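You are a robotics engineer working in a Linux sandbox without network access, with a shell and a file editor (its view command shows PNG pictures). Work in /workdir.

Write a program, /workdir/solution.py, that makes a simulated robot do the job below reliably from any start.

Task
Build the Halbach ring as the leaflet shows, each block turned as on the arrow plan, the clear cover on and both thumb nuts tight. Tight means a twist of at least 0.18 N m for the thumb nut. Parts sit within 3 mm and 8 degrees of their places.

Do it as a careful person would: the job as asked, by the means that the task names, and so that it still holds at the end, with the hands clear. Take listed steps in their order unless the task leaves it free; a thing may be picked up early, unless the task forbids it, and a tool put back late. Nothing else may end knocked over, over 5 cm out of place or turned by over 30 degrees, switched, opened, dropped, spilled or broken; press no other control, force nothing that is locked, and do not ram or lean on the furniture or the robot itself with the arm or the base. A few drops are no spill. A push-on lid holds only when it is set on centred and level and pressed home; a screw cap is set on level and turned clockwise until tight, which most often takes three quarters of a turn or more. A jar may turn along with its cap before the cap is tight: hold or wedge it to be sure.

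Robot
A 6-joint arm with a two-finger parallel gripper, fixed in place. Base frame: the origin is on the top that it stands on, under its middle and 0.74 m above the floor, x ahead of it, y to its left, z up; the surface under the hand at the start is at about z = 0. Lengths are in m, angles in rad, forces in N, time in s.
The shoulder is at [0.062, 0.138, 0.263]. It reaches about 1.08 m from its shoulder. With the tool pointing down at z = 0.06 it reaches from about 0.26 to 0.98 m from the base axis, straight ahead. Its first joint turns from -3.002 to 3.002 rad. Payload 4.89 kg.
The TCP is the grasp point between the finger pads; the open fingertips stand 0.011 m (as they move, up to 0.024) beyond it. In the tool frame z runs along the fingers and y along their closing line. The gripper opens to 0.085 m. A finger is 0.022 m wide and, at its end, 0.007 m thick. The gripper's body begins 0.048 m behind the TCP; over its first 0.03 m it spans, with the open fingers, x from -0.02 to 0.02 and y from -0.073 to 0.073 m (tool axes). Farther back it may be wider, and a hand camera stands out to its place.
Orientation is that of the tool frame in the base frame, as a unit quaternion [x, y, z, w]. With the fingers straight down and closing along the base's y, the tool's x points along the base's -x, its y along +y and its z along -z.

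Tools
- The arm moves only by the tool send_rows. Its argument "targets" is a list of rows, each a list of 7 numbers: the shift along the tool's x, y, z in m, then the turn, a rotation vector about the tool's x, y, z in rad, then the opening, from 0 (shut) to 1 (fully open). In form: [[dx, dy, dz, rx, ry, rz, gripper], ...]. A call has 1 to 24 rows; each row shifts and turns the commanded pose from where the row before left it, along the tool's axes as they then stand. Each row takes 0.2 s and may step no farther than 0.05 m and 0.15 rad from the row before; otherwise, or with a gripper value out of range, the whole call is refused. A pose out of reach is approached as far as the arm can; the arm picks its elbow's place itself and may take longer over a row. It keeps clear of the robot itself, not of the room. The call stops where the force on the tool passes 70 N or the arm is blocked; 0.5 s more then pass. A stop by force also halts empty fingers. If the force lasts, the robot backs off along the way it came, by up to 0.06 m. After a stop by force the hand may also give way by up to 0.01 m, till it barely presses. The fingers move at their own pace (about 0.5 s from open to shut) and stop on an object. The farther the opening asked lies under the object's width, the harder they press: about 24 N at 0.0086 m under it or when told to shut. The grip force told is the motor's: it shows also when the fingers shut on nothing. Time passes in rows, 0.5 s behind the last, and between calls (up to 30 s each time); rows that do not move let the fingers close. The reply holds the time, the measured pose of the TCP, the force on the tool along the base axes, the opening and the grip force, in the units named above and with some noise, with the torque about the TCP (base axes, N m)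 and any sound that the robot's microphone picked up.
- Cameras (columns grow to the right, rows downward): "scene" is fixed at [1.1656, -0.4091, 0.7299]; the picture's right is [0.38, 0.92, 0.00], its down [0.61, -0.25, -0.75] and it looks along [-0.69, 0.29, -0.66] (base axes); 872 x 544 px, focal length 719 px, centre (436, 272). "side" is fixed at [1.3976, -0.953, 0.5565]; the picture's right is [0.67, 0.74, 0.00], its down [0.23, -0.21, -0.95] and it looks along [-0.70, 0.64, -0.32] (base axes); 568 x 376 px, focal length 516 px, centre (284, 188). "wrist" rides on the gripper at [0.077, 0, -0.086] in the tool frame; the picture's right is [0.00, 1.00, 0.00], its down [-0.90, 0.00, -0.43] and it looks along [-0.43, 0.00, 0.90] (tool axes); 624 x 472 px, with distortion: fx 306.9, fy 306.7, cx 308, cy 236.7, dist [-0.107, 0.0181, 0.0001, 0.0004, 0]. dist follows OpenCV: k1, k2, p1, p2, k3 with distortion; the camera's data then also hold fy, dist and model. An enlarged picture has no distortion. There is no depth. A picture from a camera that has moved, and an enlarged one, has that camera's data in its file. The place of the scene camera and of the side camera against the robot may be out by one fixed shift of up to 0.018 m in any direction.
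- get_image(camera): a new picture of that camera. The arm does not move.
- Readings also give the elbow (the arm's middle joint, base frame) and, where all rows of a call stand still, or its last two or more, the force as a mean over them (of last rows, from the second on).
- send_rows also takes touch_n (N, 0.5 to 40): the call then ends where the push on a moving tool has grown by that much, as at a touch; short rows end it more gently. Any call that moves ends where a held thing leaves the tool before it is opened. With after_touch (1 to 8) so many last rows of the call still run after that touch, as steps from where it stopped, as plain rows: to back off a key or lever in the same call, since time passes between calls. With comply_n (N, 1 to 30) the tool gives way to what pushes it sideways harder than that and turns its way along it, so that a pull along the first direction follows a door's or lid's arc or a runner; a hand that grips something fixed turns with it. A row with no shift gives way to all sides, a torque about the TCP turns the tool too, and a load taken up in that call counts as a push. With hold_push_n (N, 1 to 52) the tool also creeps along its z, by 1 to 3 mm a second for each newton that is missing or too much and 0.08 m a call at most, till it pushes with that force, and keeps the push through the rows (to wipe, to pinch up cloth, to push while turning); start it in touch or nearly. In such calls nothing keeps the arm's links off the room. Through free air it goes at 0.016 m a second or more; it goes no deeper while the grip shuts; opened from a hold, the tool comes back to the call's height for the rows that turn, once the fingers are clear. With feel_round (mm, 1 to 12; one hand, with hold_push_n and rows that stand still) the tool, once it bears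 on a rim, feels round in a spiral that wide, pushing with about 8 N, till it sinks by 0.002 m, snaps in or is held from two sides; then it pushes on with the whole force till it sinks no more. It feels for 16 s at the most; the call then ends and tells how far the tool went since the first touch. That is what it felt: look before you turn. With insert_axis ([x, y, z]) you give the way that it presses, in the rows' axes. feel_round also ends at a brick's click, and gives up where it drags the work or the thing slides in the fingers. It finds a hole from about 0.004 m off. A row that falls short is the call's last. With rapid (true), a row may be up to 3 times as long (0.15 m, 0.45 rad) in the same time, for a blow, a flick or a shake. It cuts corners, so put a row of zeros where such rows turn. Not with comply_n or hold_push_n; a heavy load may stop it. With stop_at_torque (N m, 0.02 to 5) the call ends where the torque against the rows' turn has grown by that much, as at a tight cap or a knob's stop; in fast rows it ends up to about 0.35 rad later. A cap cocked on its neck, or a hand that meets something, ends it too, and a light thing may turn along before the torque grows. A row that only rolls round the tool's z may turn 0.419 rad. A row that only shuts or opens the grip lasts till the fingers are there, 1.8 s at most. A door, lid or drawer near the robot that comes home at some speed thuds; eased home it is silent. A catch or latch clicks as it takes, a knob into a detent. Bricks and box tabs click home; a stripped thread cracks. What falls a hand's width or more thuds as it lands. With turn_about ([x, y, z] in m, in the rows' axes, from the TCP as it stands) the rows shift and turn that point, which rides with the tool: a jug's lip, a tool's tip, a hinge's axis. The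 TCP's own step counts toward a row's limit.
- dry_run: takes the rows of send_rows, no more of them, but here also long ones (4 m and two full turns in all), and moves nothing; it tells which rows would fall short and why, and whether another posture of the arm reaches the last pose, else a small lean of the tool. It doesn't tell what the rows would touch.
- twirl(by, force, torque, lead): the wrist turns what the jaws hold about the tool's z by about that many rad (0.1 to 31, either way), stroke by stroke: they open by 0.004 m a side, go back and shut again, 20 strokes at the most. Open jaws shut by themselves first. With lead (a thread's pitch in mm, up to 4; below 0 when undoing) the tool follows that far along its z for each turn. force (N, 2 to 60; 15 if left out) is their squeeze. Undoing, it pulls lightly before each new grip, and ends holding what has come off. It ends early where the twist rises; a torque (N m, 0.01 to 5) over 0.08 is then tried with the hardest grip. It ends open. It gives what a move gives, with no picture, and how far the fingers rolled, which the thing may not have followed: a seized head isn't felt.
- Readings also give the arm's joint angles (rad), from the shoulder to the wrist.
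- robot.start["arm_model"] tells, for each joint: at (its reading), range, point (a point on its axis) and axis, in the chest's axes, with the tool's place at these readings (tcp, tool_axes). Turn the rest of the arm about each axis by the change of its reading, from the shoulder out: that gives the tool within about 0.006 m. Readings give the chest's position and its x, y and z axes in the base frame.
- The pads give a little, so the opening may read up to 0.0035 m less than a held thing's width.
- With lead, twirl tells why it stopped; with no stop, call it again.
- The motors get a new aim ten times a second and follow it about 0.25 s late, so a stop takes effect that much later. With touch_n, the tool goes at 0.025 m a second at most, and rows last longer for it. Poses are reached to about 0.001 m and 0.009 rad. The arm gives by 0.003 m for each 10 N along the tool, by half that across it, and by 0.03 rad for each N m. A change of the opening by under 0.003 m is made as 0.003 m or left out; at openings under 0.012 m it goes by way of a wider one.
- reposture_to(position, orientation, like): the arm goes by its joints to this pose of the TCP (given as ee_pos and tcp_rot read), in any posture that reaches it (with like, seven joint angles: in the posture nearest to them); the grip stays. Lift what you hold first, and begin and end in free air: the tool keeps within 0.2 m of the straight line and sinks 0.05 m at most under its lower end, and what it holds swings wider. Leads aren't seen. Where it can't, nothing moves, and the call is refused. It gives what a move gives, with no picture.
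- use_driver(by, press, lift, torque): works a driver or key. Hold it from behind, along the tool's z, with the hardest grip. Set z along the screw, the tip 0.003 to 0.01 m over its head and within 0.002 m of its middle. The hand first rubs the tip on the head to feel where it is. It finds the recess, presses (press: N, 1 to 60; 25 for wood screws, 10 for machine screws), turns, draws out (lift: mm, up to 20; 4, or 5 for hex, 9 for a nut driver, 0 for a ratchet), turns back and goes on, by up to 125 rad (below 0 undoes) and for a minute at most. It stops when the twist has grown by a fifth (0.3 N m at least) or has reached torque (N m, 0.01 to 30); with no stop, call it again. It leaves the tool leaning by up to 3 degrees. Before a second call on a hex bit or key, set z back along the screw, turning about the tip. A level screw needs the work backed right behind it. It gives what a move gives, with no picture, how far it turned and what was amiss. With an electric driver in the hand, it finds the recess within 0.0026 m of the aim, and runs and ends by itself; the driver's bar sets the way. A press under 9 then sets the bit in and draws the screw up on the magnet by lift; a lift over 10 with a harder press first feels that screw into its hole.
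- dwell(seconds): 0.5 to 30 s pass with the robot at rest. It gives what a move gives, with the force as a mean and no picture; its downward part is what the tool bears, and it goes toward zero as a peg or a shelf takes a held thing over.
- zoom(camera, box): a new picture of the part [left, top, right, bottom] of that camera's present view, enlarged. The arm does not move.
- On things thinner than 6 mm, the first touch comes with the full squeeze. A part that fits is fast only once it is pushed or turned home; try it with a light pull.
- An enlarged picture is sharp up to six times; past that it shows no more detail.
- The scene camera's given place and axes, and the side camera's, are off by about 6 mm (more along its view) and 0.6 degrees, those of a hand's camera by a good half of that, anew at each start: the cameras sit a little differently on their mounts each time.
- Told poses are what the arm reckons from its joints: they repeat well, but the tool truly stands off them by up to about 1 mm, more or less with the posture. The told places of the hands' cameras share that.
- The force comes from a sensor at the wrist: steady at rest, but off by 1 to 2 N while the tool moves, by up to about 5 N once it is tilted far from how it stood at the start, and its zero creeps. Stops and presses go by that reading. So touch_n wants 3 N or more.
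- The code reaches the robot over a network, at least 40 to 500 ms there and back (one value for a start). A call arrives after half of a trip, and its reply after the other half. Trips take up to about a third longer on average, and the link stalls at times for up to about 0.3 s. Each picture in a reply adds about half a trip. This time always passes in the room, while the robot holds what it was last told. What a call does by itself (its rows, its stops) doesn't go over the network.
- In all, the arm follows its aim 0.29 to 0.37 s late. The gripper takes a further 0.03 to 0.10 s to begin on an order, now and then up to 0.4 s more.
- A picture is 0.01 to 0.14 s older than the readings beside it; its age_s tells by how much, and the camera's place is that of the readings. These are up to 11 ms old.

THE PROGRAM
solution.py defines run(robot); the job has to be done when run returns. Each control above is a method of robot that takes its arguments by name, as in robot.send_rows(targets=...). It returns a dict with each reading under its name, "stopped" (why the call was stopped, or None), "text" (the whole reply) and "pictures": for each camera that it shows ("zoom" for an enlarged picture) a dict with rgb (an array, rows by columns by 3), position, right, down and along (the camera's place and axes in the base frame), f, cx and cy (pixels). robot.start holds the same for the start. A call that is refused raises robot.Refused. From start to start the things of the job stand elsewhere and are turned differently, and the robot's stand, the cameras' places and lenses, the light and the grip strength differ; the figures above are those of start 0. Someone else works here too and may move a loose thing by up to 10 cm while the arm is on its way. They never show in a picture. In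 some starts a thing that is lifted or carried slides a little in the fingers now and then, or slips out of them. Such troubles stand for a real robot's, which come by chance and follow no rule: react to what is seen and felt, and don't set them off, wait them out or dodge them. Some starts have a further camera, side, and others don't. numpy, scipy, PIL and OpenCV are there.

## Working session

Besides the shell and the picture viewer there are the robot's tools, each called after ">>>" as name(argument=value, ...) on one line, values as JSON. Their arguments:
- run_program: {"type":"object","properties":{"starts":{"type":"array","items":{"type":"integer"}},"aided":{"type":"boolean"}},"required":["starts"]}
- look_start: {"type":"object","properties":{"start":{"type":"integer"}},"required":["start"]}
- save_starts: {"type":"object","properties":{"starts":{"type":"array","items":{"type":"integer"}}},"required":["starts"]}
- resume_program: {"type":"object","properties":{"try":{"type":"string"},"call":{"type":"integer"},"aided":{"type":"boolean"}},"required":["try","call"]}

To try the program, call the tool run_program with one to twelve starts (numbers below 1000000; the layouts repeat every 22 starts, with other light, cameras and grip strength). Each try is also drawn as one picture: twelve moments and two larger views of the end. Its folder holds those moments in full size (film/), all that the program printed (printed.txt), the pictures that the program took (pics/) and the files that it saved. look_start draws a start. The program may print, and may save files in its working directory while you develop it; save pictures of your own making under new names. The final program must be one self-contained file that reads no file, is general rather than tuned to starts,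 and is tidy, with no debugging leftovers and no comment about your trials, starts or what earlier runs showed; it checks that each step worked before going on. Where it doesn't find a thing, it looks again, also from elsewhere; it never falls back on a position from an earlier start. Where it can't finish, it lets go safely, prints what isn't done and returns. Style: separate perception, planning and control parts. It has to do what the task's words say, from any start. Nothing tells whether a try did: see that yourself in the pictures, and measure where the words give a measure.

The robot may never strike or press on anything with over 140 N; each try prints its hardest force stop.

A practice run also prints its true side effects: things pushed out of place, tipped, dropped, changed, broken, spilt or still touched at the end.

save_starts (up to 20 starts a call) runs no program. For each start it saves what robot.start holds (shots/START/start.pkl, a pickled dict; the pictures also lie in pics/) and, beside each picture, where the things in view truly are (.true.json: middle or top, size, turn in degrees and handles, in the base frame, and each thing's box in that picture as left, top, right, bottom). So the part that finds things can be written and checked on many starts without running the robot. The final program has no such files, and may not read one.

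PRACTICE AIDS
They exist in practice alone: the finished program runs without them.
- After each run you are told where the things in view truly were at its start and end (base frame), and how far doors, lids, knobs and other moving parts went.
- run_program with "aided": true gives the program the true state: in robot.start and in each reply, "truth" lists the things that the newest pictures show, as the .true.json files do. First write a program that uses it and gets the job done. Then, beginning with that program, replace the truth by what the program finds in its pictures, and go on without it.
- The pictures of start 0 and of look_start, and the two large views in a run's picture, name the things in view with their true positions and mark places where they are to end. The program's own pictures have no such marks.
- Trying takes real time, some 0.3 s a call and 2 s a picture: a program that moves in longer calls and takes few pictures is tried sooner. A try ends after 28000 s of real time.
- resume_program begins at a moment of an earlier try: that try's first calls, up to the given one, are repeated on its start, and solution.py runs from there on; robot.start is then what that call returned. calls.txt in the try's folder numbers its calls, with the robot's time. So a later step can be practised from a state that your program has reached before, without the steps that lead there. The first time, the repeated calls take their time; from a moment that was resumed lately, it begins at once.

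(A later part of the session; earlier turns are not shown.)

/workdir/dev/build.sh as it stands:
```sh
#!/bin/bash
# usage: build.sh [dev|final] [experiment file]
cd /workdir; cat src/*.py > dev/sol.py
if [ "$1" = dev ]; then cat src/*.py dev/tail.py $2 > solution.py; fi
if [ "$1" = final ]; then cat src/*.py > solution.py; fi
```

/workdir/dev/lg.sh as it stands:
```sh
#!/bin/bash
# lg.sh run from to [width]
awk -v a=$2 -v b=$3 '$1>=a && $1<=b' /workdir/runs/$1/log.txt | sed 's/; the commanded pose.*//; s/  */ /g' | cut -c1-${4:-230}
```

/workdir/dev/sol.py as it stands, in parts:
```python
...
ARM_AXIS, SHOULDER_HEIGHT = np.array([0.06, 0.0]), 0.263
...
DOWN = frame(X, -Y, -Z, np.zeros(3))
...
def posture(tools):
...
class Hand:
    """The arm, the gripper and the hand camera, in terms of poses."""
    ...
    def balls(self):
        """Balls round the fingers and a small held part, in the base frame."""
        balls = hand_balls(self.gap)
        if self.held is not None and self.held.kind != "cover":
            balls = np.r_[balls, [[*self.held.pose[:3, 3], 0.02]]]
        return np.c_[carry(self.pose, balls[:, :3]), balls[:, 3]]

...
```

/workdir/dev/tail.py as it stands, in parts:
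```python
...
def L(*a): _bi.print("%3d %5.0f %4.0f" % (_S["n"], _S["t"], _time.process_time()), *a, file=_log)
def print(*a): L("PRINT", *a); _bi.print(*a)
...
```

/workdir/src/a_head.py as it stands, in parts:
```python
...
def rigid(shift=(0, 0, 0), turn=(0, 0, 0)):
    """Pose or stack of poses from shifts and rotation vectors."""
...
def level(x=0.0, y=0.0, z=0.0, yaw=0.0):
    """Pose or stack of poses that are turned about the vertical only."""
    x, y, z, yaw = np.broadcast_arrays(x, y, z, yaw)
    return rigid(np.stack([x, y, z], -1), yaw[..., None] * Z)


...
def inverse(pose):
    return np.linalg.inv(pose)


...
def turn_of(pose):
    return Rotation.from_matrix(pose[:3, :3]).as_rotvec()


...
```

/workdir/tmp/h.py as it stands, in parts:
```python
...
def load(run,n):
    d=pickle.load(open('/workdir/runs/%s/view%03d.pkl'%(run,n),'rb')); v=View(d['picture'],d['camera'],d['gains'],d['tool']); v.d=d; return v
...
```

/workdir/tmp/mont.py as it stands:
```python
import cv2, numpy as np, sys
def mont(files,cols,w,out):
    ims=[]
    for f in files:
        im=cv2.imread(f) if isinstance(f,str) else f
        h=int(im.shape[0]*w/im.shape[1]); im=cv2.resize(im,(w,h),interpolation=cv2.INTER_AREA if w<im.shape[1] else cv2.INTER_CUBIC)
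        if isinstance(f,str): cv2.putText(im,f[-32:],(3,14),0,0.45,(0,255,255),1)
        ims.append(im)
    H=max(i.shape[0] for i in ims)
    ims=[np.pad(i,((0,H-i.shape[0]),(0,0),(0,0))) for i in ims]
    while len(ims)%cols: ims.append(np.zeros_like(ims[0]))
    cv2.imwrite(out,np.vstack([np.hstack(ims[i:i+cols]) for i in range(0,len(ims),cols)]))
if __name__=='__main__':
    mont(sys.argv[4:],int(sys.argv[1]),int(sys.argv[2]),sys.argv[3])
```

```bash
cd /workdir; grep PRINT runs/016_start3/log.txt | head -2; grep " map " runs/016_start3/log.txt | sed 's/  */ /g' | awk 'NR<=5 || NR>14' | cut -c1-260; dev/lg.sh 016_start3 238 248
```

```text
235   372   20 PRINT Setback: there is no way to grasp the nut at [0.72 0.08].
239   375   22 PRINT Setback: there is no way to grasp the nut at [0.69 0.06].
 22 34 6 map b(712,349) b(673,283) b(582,319) b(538,541) n(239,88) c(336,-76)
 22 34 7 map b(712,349) b(673,283) b(582,319) b(538,541) n(239,88) c(336,-76) b(708,206) b(760,188) b(614,54)
 22 34 8 map b(712,349) b(673,283) b(582,319) c(336,-76) b(708,206) b(760,188) b(614,54) b(539,541) b(791,421) n(238,88) n(291,-205,z13,t90)
 22 34 9 map b(712,349) b(673,283) c(336,-76) b(614,54) b(539,541) b(791,421) n(238,88) n(291,-205,z13,t90) b(760,187) b(708,205) b(582,319)
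 24 42 9 map b(712,349) b(673,283) c(336,-76) b(539,541) b(791,421) n(238,88) n(291,-205,z13,t90) b(760,187) b(708,205) b(582,319) b(614,55)
177 257 18 map n(704,66,z13,t90) n(286,-206,z13,t90) n(440,12)
179 260 19 map n(704,66,z13,t90) n(286,-206,z13,t90) n(439,11)
235 372 20 map n(286,-206,z13,t90) n(690,55,z13,t90) n(717,78,z13,t90) n(745,100,z13,t90)
237 374 21 map n(286,-206,z13,t90) n(690,55,z13,t90) n(745,100,z13,t90) n(718,79,z13,t90)
239 375 21 map n(286,-206,z13,t90) n(745,100,z13,t90) n(693,57,z13,t90) n(719,80,z13,t90)
241 377 22 map n(286,-206,z13,t90) n(745,100,z13,t90) n(719,80,z13,t90) n(692,56,z13,t90)
243 380 24 map n(286,-206,z13,t90) n(745,100,z13,t90) n(691,56,z13,t90) n(715,76,z13,t90)
245 382 24 map n(286,-206,z13,t90) n(745,100,z13,t90) n(715,76,z13,t90) n(692,56,z13,t90)
247 385 26 map n(286,-206,z13,t90) n(745,100,z13,t90) n(715,76,z13,t90) n(695,59,z13,t90)
249 387 27 map n(286,-206,z13,t90) n(745,100,z13,t90) n(715,76,z13,t90) n(692,56,z13,t90)
251 390 29 map n(286,-206,z13,t90) n(745,100,z13,t90) n(691,56,z13,t90) n(715,76,z13,t90)
253 392 29 map n(286,-206,z13,t90) n(715,76,z13,t90) n(695,58,z13,t90) n(754,110,z13,t90)
255 395 31 map n(286,-206,z13,t90) n(715,76,z13,t90) n(694,58,z13,t90) n(753,108,z13,t90)
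257 397 32 map n(286,-206,z13,t90) n(715,76,z13,t90) n(753,108,z13,t90) n(694,58,z13,t90)
259 400 34 map n(286,-206,z13,t90) n(715,76,z13,t90) n(753,108,z13,t90) n(694,58,z13,t90)
238 375 21 send_rows 2 [687.4 54.9 171. ] q7 -0.52 F [0.6, 0.3, 1.0] Tz -0.02 gap 0.0851 0.1 
239 375 21 zoom
239 375 21 map n(286,-206,z13,t90) n(745,100,z13,t90) n(693,57,z13,t90) n(719,80,z13,t90)
239 375 21 measure_loose nut[692.6 57.2 13.0 y41.5 t90.0] [427.4 224.2 0.0 y116.7 t0.0] -> (nut[691.6 58.2 13.0 y40.8 t90.0] 0.5306)
239 375 22 choose_grasp nut[691.6 58.2 13.0 y40.8 t90.0] -> (None None)
239 375 22 PRINT Setback: there is no way to grasp the nut at [0.69 0.06].
239 375 22 > recover 
240 377 22 send_rows 2 [658.9 42.7 240.8] q7 -0.55 F [0.2, 1.4, -0.1] Tz -0.03 gap 0.0851 0.0 
241 377 22 zoom
241 377 22 map n(286,-206,z13,t90) n(745,100,z13,t90) n(719,80,z13,t90) n(692,56,z13,t90)
241 377 22 > fit nut
241 377 24 choose_grasp nut[691.5 55.8 8.0 y41.5 t0.0] -> (None None)
242 380 24 send_rows 2 [687.4 54.5 170.2] q7 -0.52 F [0.3, 0.1, 0.9] Tz -0.01 gap 0.0851 0.1 
243 380 24 zoom
243 380 24 map n(286,-206,z13,t90) n(745,100,z13,t90) n(691,56,z13,t90) n(715,76,z13,t90)
243 380 24 measure_loose nut[691.2 55.6 13.0 y40.0 t90.0] [427.4 224.2 0.0 y116.7 t0.0] -> (nut[690.4 55.4 13.0 y34.0 t90.0] 0.4737)
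243 380 24 choose_grasp nut[690.4 55.4 13.0 y34.0 t90.0] -> (None None)
243 380 24 PRINT Setback: there is no way to grasp the nut at [0.69 0.06].
243 380 24 > recover 
244 382 24 send_rows 2 [659. 43. 239.9] q7 -0.55 F [0.0, 0.2, -0.1] Tz -0.04 gap 0.0851 0.0 
245 382 24 zoom
245 382 24 map n(286,-206,z13,t90) n(745,100,z13,t90) n(715,76,z13,t90) n(692,56,z13,t90)
245 382 24 > fit nut
245 382 26 choose_grasp nut[692.5 56.5 8.0 y41.5 t0.0] -> (None None)
246 385 26 send_rows 2 [687.8 54.8 170.2] q7 -0.52 F [-0.5, -0.1, 0.3] Tz -0.02 gap 0.0851 0.1 
247 385 26 zoom
247 385 26 map n(286,-206,z13,t90) n(745,100,z13,t90) n(715,76,z13,t90) n(695,59,z13,t90)
247 385 26 measure_loose nut[695.2 59.4 13.0 y42.9 t90.0] [427.4 224.2 0.0 y116.7 t0.0] -> (nut[692.3 58.3 13.0 y44.5 t90.0] 0.5408)
247 385 27 choose_grasp nut[692.3 58.3 13.0 y44.5 t90.0] -> (None None)
247 385 27 PRINT Setback: there is no way to grasp the nut at [0.69 0.06].
247 385 27 > recover 
248 387 27 send_rows 2 [660.2 43.3 240.5] q7 -0.55 F [-0.2, 0.3, -0.3] Tz -0.04 gap 0.0851 0.0 
```

```bash
cd /workdir; python tmp/mont.py 3 500 tmp/m1.png shots/2/pics/000_scene.png shots/9/pics/000_scene.png shots/1/pics/000_scene.png $(ls shots/{2,24,9,7,29,4}/pics/000_side.png 2>/dev/null | head -3); cat > tmp/e2.py <<'EOF'

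def experiment(robot):
    import re
    hand = Hand(robot)
    out = []
    def tool(r, a, z, roll, lean=(0, 0, 0)):
        t = rigid(turn=lean) @ DOWN; t[:3, 3] = (ARM_AXIS[0] + r * np.cos(a), r * np.sin(a), z)
        return t @ level(yaw=roll - posture(t).roll)
    def dry(poses):
        steps = inverse(np.array([hand.aim, *poses[:-1]])) @ poses
        rows = [[*map(float, s[:3, 3]), *map(float, turn_of(s)), 0.5] for s in steps]
        try: text = robot.r.dry_run(targets=rows)["text"]
        except robot.Refused as e: L("refused", e); return
        m = re.search(r"fall short: row ([\d, ]+)", text)
        bad = [int(x) - 1 for x in m.group(1).split(",")] if m else []
        out.append((np.array(poses), bad, text)); return bad
    r0, a0 = 0.477, 0.27
    for z in (0.045, 0.13, 0.31):
        for r in (0.25, 0.3, 0.36, 0.45, 0.6, 0.75):
            for sign, A in ((-1, np.arange(-60, -123, -3)), (1, np.arange(110, 194, 4))):
                A = np.radians(A)
                dry([tool(r0, A[0] / 2, .25, 0), tool(r0, A[0], .25, 0), tool(r, A[0], .25, 0)] + [tool(r, a, z, 0) for a in A])
    for z in (0.045, 0.13, 0.31):
        for a in np.radians((-85, -70, -45, -20, 0, 30, 60, 90, 120)):
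            for roll in (-2.8, -1.5, 0, 1.5, 2.8):
                dry([tool(r0, a / 2, .25, roll / 2), tool(r0, a, .25, roll), tool(.38, a, z, roll)] + [tool(r, a, z, roll) for r in np.arange(.35, .145, -.01)])
    _pickle.dump(out, open("reach.pkl", "wb"))
EOF
dev/build.sh dev tmp/e2.py
```

```text
(no output)
```

View /workdir/tmp/m1.png

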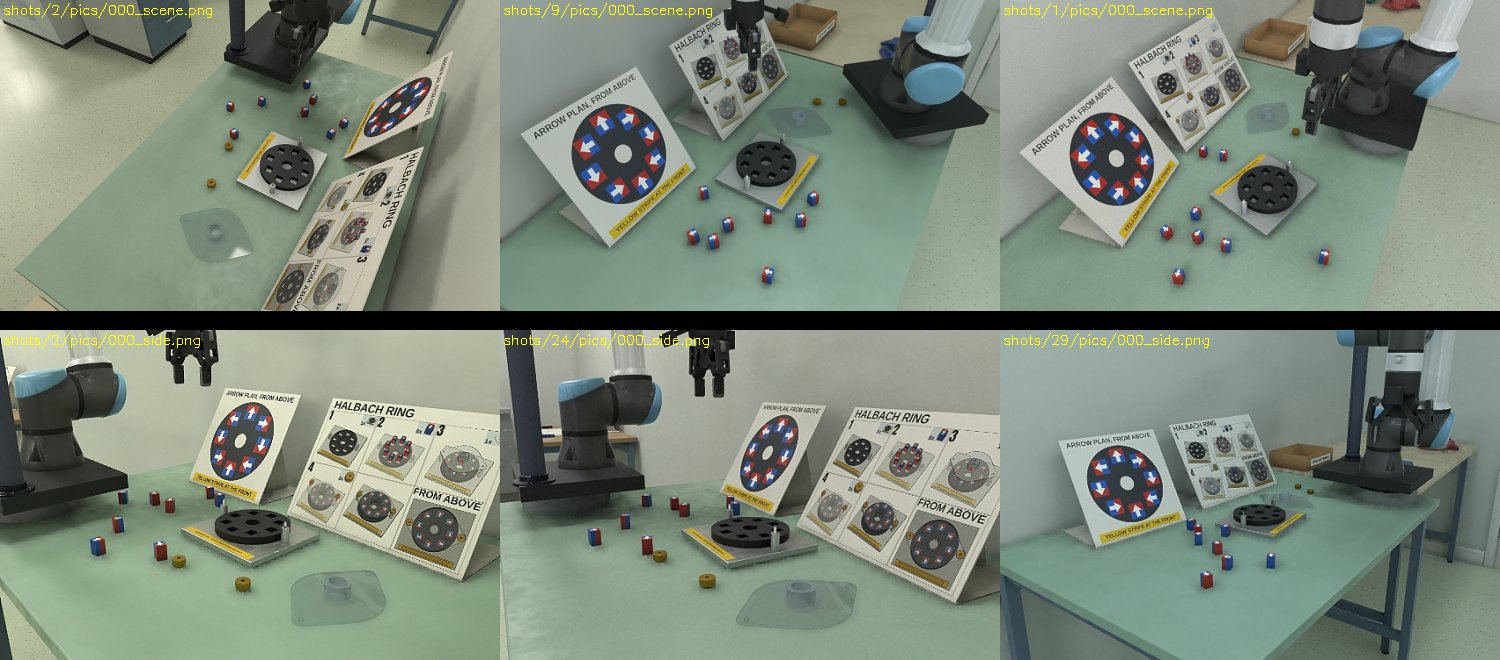

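>>> run_program(starts=[2,29], aided=true)

```text
start 2: the program ran to its end; ended at 45 s after 171 calls; force stops 0; side effects: none; picture: runs/017_start2/film.png
truly, at the start (base frame, m): ring base middle [0.27, -0.504, 0.029], turned -90.0 degrees; arrow block middle [-0.001, -0.368, 0.016], turned -86.0 degrees; arrow block middle [0.18, -0.126, 0.016], turned 51.0 degrees; arrow block middle [0.232, -0.263, 0.016], turned 136.0 degrees; arrow block middle [0.346, -0.311, 0.016], turned -17.0 degrees; arrow block middle [0.076, -0.468, 0.016], turned 164.0 degrees; arrow block middle [0.366, -0.247, 0.016], turned 61.0 degrees; arrow block middle [0.081, -0.29, 0.016], turned 76.0 degrees; arrow block middle [0.233, -0.191, 0.016], turned 170.0 degrees; clear cover middle [0.209, -0.779, 0.014], turned 3.0 degrees; thumb nut middle [0.114, -0.658, 0.008], turned 124.0 degrees; thumb nut middle [0.084, -0.516, 0.008], turned -86.0 degrees; arrow plan middle [0.504, -0.232, 0.133], turned -90.0 degrees
truly, at the end (base frame, m): ring base middle [0.27, -0.504, 0.029], turned -90.0 degrees; arrow block middle [-0.001, -0.368, 0.016], turned -86.0 degrees; arrow block middle [0.18, -0.126, 0.016], turned 51.0 degrees; arrow block middle [0.232, -0.263, 0.016], turned 136.0 degrees; arrow block middle [0.346, -0.311, 0.016], turned -17.0 degrees; arrow block middle [0.076, -0.468, 0.016], turned 164.0 degrees; arrow block middle [0.366, -0.247, 0.016], turned 61.0 degrees; arrow block middle [0.081, -0.29, 0.016], turned 76.0 degrees; arrow block middle [0.233, -0.191, 0.016], turned 170.0 degrees; clear cover middle [0.209, -0.779, 0.014], turned 3.0 degrees; thumb nut middle [0.114, -0.658, 0.008], turned 124.0 degrees; thumb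 nut middle [0.084, -0.516, 0.008], turned -86.0 degrees; arrow plan middle [0.504, -0.232, 0.133], turned -90.0 degrees

start 29: the program ran to its end; ended at 41 s after 171 calls; force stops 0; side effects: none; picture: runs/017_start29/film.png
truly, at the start (base frame, m): ring base middle [0.488, -0.204, 0.029], turned -174.0 degrees; arrow block middle [0.751, -0.162, 0.016], turned -25.0 degrees; arrow block middle [0.899, -0.068, 0.016], turned -20.0 degrees; arrow block middle [0.734, -0.241, 0.016], turned 132.0 degrees; arrow block middle [0.732, -0.011, 0.016], turned 117.0 degrees; arrow block middle [0.665, -0.33, 0.016], turned 82.0 degrees; arrow block middle [0.69, -0.282, 0.016], turned -53.0 degrees; arrow block middle [0.803, -0.087, 0.016], turned -166.0 degrees; arrow block middle [0.644, -0.22, 0.016], turned 102.0 degrees; clear cover middle [0.27, -0.255, 0.014], turned -90.0 degrees; thumb nut middle [0.134, -0.231, 0.008], turned 25.0 degrees; thumb nut middle [0.103, -0.302, 0.008], turned 172.0 degrees
truly, at the end (base frame, m): ring base middle [0.488, -0.204, 0.029], turned -174.0 degrees; arrow block middle [0.751, -0.162, 0.016], turned -25.0 degrees; arrow block middle [0.899, -0.068, 0.016], turned -20.0 degrees; arrow block middle [0.734, -0.241, 0.016], turned 132.0 degrees; arrow block middle [0.732, -0.011, 0.016], turned 117.0 degrees; arrow block middle [0.665, -0.33, 0.016], turned 82.0 degrees; arrow block middle [0.69, -0.282, 0.016], turned -53.0 degrees; arrow block middle [0.803, -0.087, 0.016], turned -166.0 degrees; arrow block middle [0.644, -0.22, 0.016], turned 102.0 degrees; clear cover middle [0.27, -0.255, 0.014], turned -90.0 degrees; thumb nut middle [0.134, -0.231, 0.008], turned 25.0 degrees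; thumb nut middle [0.103, -0.302, 0.008], turned 172.0 degrees
```

```bash
cd /workdir/tmp; cat > a.py <<'EOF'
from h import *
A=pickle.load(open('/workdir/runs/017_start2/reach.pkl','rb')); B=pickle.load(open('/workdir/runs/017_start29/reach.pkl','rb'))
print(len(A),len(B),sum(a[1]==b[1] for a,b in zip(A,B)))
def first(x): 
    b=[i for i in x[1]]; return b[0] if b else None
for a,b in list(zip(A,B))[:36]:
    i=first(a); t=a[0][i if i is not None else -1]; p=posture(t); f=t[:2,3]-ARM_AXIS; r=np.hypot(*f); an=np.arctan2(f[1],f[0])
    print('z%.2f r%.2f'%(a[0][-1][2,3],np.hypot(*(a[0][-1][:2,3]-ARM_AXIS))),i,first(b),'ang %.0f swing %.0f'%(np.degrees(an),np.degrees(an-np.arcsin(.134/r))), a[2][a[2].find('(')+8:][:44] if i is not None else '')
k=36
for z in (0.045,.13,.31):
  for an in (-85, -70, -45, -20, 0, 30, 60, 90, 120):
    s=''
    for roll in range(5):
        a=A[k]; k+=1; i=first(a)
        s+='  -- ' if i is None else ' %.2f'%np.hypot(*(a[0][i][:2,3]-ARM_AXIS))+('*' if i<3 else ' ')
    print(z,an,s)
EOF
python a.py
```

```text
171 171 171
z0.04 r0.25 3 3 ang -60 swing -92 the arm would meet the robot's body; short b
z0.04 r0.25 3 3 ang 110 swing 78 the arm would meet the robot's body; short b
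z0.04 r0.30 12 12 ang -87 swing -114  the arm would meet the robot's body; short 
z0.04 r0.30 None None ang -170 swing -197 
z0.04 r0.36 12 12 ang -87 swing -109  the arm would meet the robot's body; short 
z0.04 r0.36 None None ang -170 swing -192 
z0.04 r0.45 14 14 ang -93 swing -110  the arm would meet the robot's body; short 
z0.04 r0.45 23 23 ang -170 swing -187  joint 1 at its end (1 is at the shoulder); 
z0.04 r0.60 17 17 ang -102 swing -115  the arm would meet the robot's body; short 
z0.04 r0.60 22 22 ang -174 swing -187  joint 1 at its end (1 is at the shoulder); 
z0.04 r0.75 None None ang -120 swing -130 
z0.04 r0.75 21 21 ang -178 swing -188  joint 1 at its end (1 is at the shoulder); 
z0.13 r0.25 19 19 ang -108 swing -140  the arm would meet the robot's body; short 
z0.13 r0.25 3 3 ang 110 swing 78 the arm would meet the robot's body; short b
z0.13 r0.30 12 12 ang -87 swing -114  the arm would meet the robot's body; short 
z0.13 r0.30 None None ang -170 swing -197 
z0.13 r0.36 12 12 ang -87 swing -109  the arm would meet the robot's body; short 
z0.13 r0.36 None None ang -170 swing -192 
z0.13 r0.45 16 16 ang -99 swing -116  the arm would meet the robot's body; short 
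z0.13 r0.45 23 23 ang -170 swing -187  joint 1 at its end (1 is at the shoulder); 
z0.13 r0.60 16 16 ang -99 swing -112  the arm would meet the robot's body; short 
z0.13 r0.60 22 22 ang -174 swing -187  joint 1 at its end (1 is at the shoulder); 
z0.13 r0.75 20 20 ang -111 swing -121  the arm would meet the robot's body; short 
z0.13 r0.75 21 21 ang -178 swing -188  joint 1 at its end (1 is at the shoulder); 
z0.31 r0.25 19 19 ang -108 swing -140  the arm would meet the robot's body; short 
z0.31 r0.25 None None ang -170 swing -202 
z0.31 r0.30 12 12 ang -87 swing -114  the arm would meet the robot's body; short 
z0.31 r0.30 None None ang -170 swing -197 
z0.31 r0.36 12 12 ang -87 swing -109  the arm would meet the robot's body; short 
z0.31 r0.36 None None ang -170 swing -192 
z0.31 r0.45 15 15 ang -96 swing -113  the arm would meet the robot's body; short 
z0.31 r0.45 23 23 ang -170 swing -187  joint 1 at its end (1 is at the shoulder); 
z0.31 r0.60 16 16 ang -99 swing -112  the arm would meet the robot's body; short 
z0.31 r0.60 22 22 ang -174 swing -187  joint 1 at its end (1 is at the shoulder); 
z0.31 r0.75 18 18 ang -105 swing -115  the arm would meet the robot's body; short 
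z0.31 r0.75 21 21 ang -178 swing -188  joint 1 at its end (1 is at the shoulder); 
0.045 -85  0.35  0.35  0.35  0.35  0.35 
0.045 -70  0.27  0.27  0.27  0.29  0.27 
0.045 -45  0.27  0.27  0.27  0.27  0.27 
0.045 -20  0.27  0.27  0.27  0.27  0.27 
0.045 0  0.27  0.27  0.27  0.27  0.27 
0.045 30  0.27  0.27  0.27  0.27  0.27 
0.045 60  0.27  0.27  0.27  0.27  0.27 
0.045 90  0.27  0.27  0.27  0.27  0.27 
0.045 120  0.27  0.27  0.27  0.27  0.27 
0.13 -85  0.35  0.35  0.35  0.35  0.35 
0.13 -70  0.24  0.24  0.24  0.24  0.24 
0.13 -45  0.24  0.24  0.24  0.24  0.24 
0.13 -20  0.24  0.24  0.24  0.24  0.24 
0.13 0  0.24  0.24  0.24  0.24  0.24 
0.13 30  0.24  0.24  0.24  0.24  0.24 
0.13 60  0.24  0.24  0.24  0.24  0.24 
0.13 90  0.26  0.26  0.26  0.26  0.26 
0.13 120  0.24  0.24  0.24  0.24  0.24 
0.31 -85  0.32  0.32  0.32  0.32  0.32 
0.31 -70  0.16  0.18  0.15  0.18  0.16 
0.31 -45  0.16  0.18  0.15  0.18  0.16 
0.31 -20  0.16  0.18  0.15  0.18  0.16 
0.31 0  0.16  0.18  0.15  0.18  0.16 
0.31 30  0.16  0.18  0.15  0.18  0.16 
0.31 60  0.35  0.35  0.35  0.35  0.35 
0.31 90  0.35  0.35  0.35  0.35  0.35 
0.31 120  0.16  0.18  0.16  0.18  0.16 
```

```bash
cd /workdir/tmp; cat > a.py <<'EOF'
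from h import *
A=pickle.load(open('/workdir/runs/017_start2/reach.pkl','rb'))
for k in (0,1,2,12,36+22,36+22+45,36+22+90,36+32+90,36+2,36+7): print(k,A[k][1],np.round(np.hypot(*(A[k][0][:,:2,3]-ARM_AXIS).T),2)[A[k][1][:1]],A[k][2][A[k][2].find('('):][:420],'\n')
EOF
python a.py; grep -h "dry\|reaches" ../runs/013_start13/log.txt | head -12 | cut -c1-200;  grep -h "24[0-9]\.[0-9] *-4[0-9]\.[0-9] " ../runs/013_start13/log.txt | head -8 | cut -c1-160
```

```text
0 [3, 4, 5, 6, 7, 8, 9, 10, 11, 12, 13, 14, 15, 16, 17, 18, 19, 20, 21, 22, 23] [0.25] (row 4: the arm would meet the robot's body; short by 0.082 m and 0.0 rad; no clear posture reaches the last pose from here) 

1 [3, 4, 5, 6, 7, 8, 9, 10, 11, 12, 13, 14, 15, 16, 17, 18, 19, 20, 21, 22, 23] [0.25] (row 4: the arm would meet the robot's body; short by 0.141 m and 0.0 rad; no clear posture reaches the last pose from here; it does with the tool turned by [0.105, -0.244, 0.0] rad about the base axes) 

2 [12, 13, 14, 15, 16, 17, 18, 19, 20, 21, 22, 23] [0.3] (row 13: the arm would meet the robot's body; short by 0.016 m and 0.052 rad; no clear posture reaches the last pose from here) 

12 [19, 20, 21, 22, 23] [0.25] (row 20: the arm would meet the robot's body; short by 0.01 m and 0.035 rad; no clear posture reaches the last pose from here) 

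58 [11, 12, 13, 14, 15, 16, 17, 18, 19, 20, 21, 22, 23] [0.27] (row 12: the arm would meet the robot's body; short by 0.011 m and 0.017 rad; no clear posture reaches the last pose from here) 

103 [14, 15, 16, 17, 18, 19, 20, 21, 22, 23] [0.24] (row 15: the arm would meet the robot's body; short by 0.008 m and 0.017 rad; no clear posture reaches the last pose from here; it does with the tool turned by [-0.227, 0.471, 0.0] rad about the base axes) 

148 [23] [0.15] (row 24: the arm would meet the robot's body; short by 0.006 m and 0.07 rad; no clear posture reaches the last pose from here; it does with the tool turned by [-0.122, 0.227, 0.0] rad about the base axes) 

158 [3, 4, 5, 6, 7, 8, 9, 10, 11, 12, 13, 14, 15, 16, 17, 18, 19, 20, 21, 22, 23] [0.35] (row 4: the arm would meet the robot's body; short by 0.009 m and 0.017 rad; no clear posture reaches the last pose from here; it does with the tool turned by [-0.262, 0.017, 0.0] rad about the base axes) 

38 [3, 4, 5, 6, 7, 8, 9, 10, 11, 12, 13, 14, 15, 16, 17, 18, 19, 20, 21, 22, 23] [0.35] (row 4: the arm would meet the robot's body; short by 0.016 m and 0.017 rad; no clear posture reaches the last pose from here) 

43 [11, 12, 13, 14, 15, 16, 17, 18, 19, 20, 21, 22, 23] [0.27] (row 12: the arm would meet the robot's body; short by 0.011 m and 0.017 rad; no clear posture reaches the last pose from here) 

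 75   116   18        dry would fall short: row 12 (row 12: the arm would meet the robot's body; short by 0.008 m and 0.0 rad; no clear posture reaches the last pose from here;
 75   116   18   reaches -> False
 76   116   18        dry would fall short: row 8 (row 8: the arm would meet the robot's body; short by 0.008 m and 0.0 rad; no clear posture reaches the last pose from here; i
 76   116   18   reaches -> False
 77   116   18        dry would fall short: row 13 (row 13: the arm would meet the robot's body; short by 0.008 m and 0.0 rad; no clear posture reaches the last pose from here;
 77   116   18   reaches -> False
 78   116   18        dry would fall short: row 12 (row 12: the arm would meet the robot's body; short by 0.008 m and 0.0 rad; no clear posture reaches the last pose from here;
 78   116   18   reaches -> False
 79   116   19        dry every row is in reach
 79   116   19   reaches -> True
 82   121   20        dry would fall short: row 5 (row 5: the arm would meet the robot's body; short by 0.014 m and 0.0 rad; no clear posture reaches the last pose from here; i
 82   121   20   reaches -> False
172   245   28   choose_grasp  block[241.3 -43.9 16.0 y170.7 t0.0] -> (grasp[245.2 -44.5 30.0 y170.7 t149.1]SHIFT[0.0 0.0 16.0 y0.0 t0.0] n10)
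174   249   28   measure_loose  block[241.3 -44.2 16.0 y170.0 t0.0] [428.7 -243.0 0.0 y29.8 t0.0] -> (block[241.2 -44.0 16.0 y169.7 t0.0] 0.881)
175   249   29   choose_grasp  block[241.2 -44.0 16.0 y169.7 t0.0] -> (grasp[245.1 -44.7 30.0 y169.7 t149.1]SHIFT[0.0 0.0 16.0 y0.0 t0.0] n5)
177   253   29        send_rows 8 {'touch_n': 4.0} [245.3 -44.8  30.1] q7 -0.41 F [-1.2, 1.8, -1.3] Tz 0.1 gap 0.032 0.0  
178   254   29        send_rows 1  [245.3 -44.8  30.1] q7 -0.41 F [-1.0, 2.1, -0.5] Tz 0.11 gap 0.02 23.2  
```

```bash
cd /workdir/tmp; cat > a.py <<'EOF'
from h import *
A=pickle.load(open('/workdir/runs/017_start2/reach.pkl','rb'))
ok=[];bad=[];pre=[]
for poses,b,text in A:
    i=b[0] if b else len(poses)
    ok+=list(poses[3:i])
    if b and 'body' in text[text.find('('):][:50]: bad.append(poses[i]); pre.append(poses[i-1])
ok=np.array(ok);bad=np.array(bad)
def feats(T,pole):
    p=posture(T); d=np.linalg.norm(p.balls[...,:2]-pole,axis=-1)
    return p,d
for pole in [(-0.085,-0.175)]:
    p,d=feats(ok,pole); q,e=feats(bad,pole)
    print('ok min',d.min(0)); print('stretch ok min',p.stretch.min())
    seen=set()
    for t,s,r,x in zip(bad,q.stretch,q.wrist_radius,e):
        key=tuple(np.round(t[:3,3],3))
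        if key in seen: continue
        seen.add(key); k=x.argmin()
        if s>.155: print(t[:3,3],'stretch %.3f rad %.3f'%(s,r),k,'%.3f'%x[k],posture(t).balls[k,2].round(2))
    print(sorted(set(q.stretch[q.stretch<=.155].round(3))))
EOF
python a.py
```

```text
ok min [0.104 0.122 0.094 0.077 0.126 0.115 0.071 0.081 0.092 0.071 0.065 0.076 0.087 0.075 0.093 0.082 0.064 0.034 0.003 0.003 0.024]
stretch ok min 0.14781500939852166
[ 0.076 -0.3    0.045] stretch 0.170 rad 0.168 6 0.073 0.29
[ 0.079 -0.36   0.045] stretch 0.235 rad 0.234 6 0.074 0.29
[ 0.036 -0.449  0.045] stretch 0.330 rad 0.330 12 0.076 0.59
[-0.065 -0.587  0.045] stretch 0.485 rad 0.485 13 0.067 0.6
[-0.017 -0.238  0.13 ] stretch 0.156 rad 0.111 0 0.092 0.37
[-0.026  0.235  0.13 ] stretch 0.156 rad 0.111 20 0.054 0.66
[ 0.076 -0.3    0.13 ] stretch 0.201 rad 0.168 6 0.073 0.37
[ 0.079 -0.36   0.13 ] stretch 0.258 rad 0.234 6 0.074 0.37
[-0.01  -0.444  0.13 ] stretch 0.347 rad 0.330 10 0.054 0.53
[-0.034 -0.593  0.13 ] stretch 0.497 rad 0.485 13 0.072 0.64
[-0.209 -0.7    0.13 ] stretch 0.647 rad 0.638 13 0.080 0.57
[-0.017 -0.238  0.31 ] stretch 0.310 rad 0.111 0 0.092 0.55
[ 0.076 -0.3    0.31 ] stretch 0.334 rad 0.168 6 0.073 0.55
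[ 0.079 -0.36   0.31 ] stretch 0.372 rad 0.234 6 0.074 0.55
[ 0.013 -0.448  0.31 ] stretch 0.438 rad 0.330 9 0.065 0.6
[-0.034 -0.593  0.31 ] stretch 0.564 rad 0.485 11 0.072 0.63
[-0.134 -0.724  0.31 ] stretch 0.700 rad 0.638 13 0.064 0.61
[ 0.091 -0.349  0.045] stretch 0.225 rad 0.223 6 0.077 0.29
[ 0.159 -0.273  0.045] stretch 0.159 rad 0.157 6 0.116 0.29
[ 0.091 -0.349  0.13 ] stretch 0.249 rad 0.223 6 0.077 0.37
[0.06 0.26 0.13] stretch 0.164 rad 0.123 13 0.094 0.67
[ 0.088 -0.319  0.31 ] stretch 0.346 rad 0.191 6 0.071 0.55
[ 0.115 -0.15   0.31 ] stretch 0.289 rad -0.013 0 0.201 0.55
[ 0.122 -0.169  0.31 ] stretch 0.290 rad 0.020 6 0.206 0.55
[ 0.111 -0.141  0.31 ] stretch 0.291 rad -0.033 0 0.199 0.55
[ 0.173 -0.113  0.31 ] stretch 0.289 rad -0.013 6 0.234 0.55
[ 0.187 -0.127  0.31 ] stretch 0.290 rad 0.020 6 0.205 0.55
[ 0.166 -0.106  0.31 ] stretch 0.291 rad -0.033 6 0.255 0.55
[ 0.21  -0.055  0.31 ] stretch 0.289 rad -0.013 6 0.227 0.55
[ 0.229 -0.062  0.31 ] stretch 0.290 rad 0.020 6 0.209 0.55
[ 0.201 -0.051  0.31 ] stretch 0.291 rad -0.033 6 0.244 0.55
[0.22 0.   0.31] stretch 0.289 rad -0.013 6 0.222 0.55
[0.24 0.   0.31] stretch 0.290 rad 0.020 6 0.215 0.55
[0.21 0.   0.31] stretch 0.291 rad -0.033 6 0.234 0.55
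[0.199 0.08  0.31 ] stretch 0.289 rad -0.013 6 0.215 0.55
[0.216 0.09  0.31 ] stretch 0.290 rad 0.020 9 0.213 0.53
[0.19  0.075 0.31 ] stretch 0.291 rad -0.033 6 0.216 0.55
[0.235 0.303 0.31 ] stretch 0.365 rad 0.223 13 0.085 0.66
[0.06 0.35 0.31] stretch 0.365 rad 0.223 13 0.092 0.66
[-0.02   0.139  0.31 ] stretch 0.289 rad -0.013 10 0.055 0.49
[-0.03   0.156  0.31 ] stretch 0.290 rad 0.020 17 0.058 0.37
[np.float64(0.114), np.float64(0.137), np.float64(0.147)]
```

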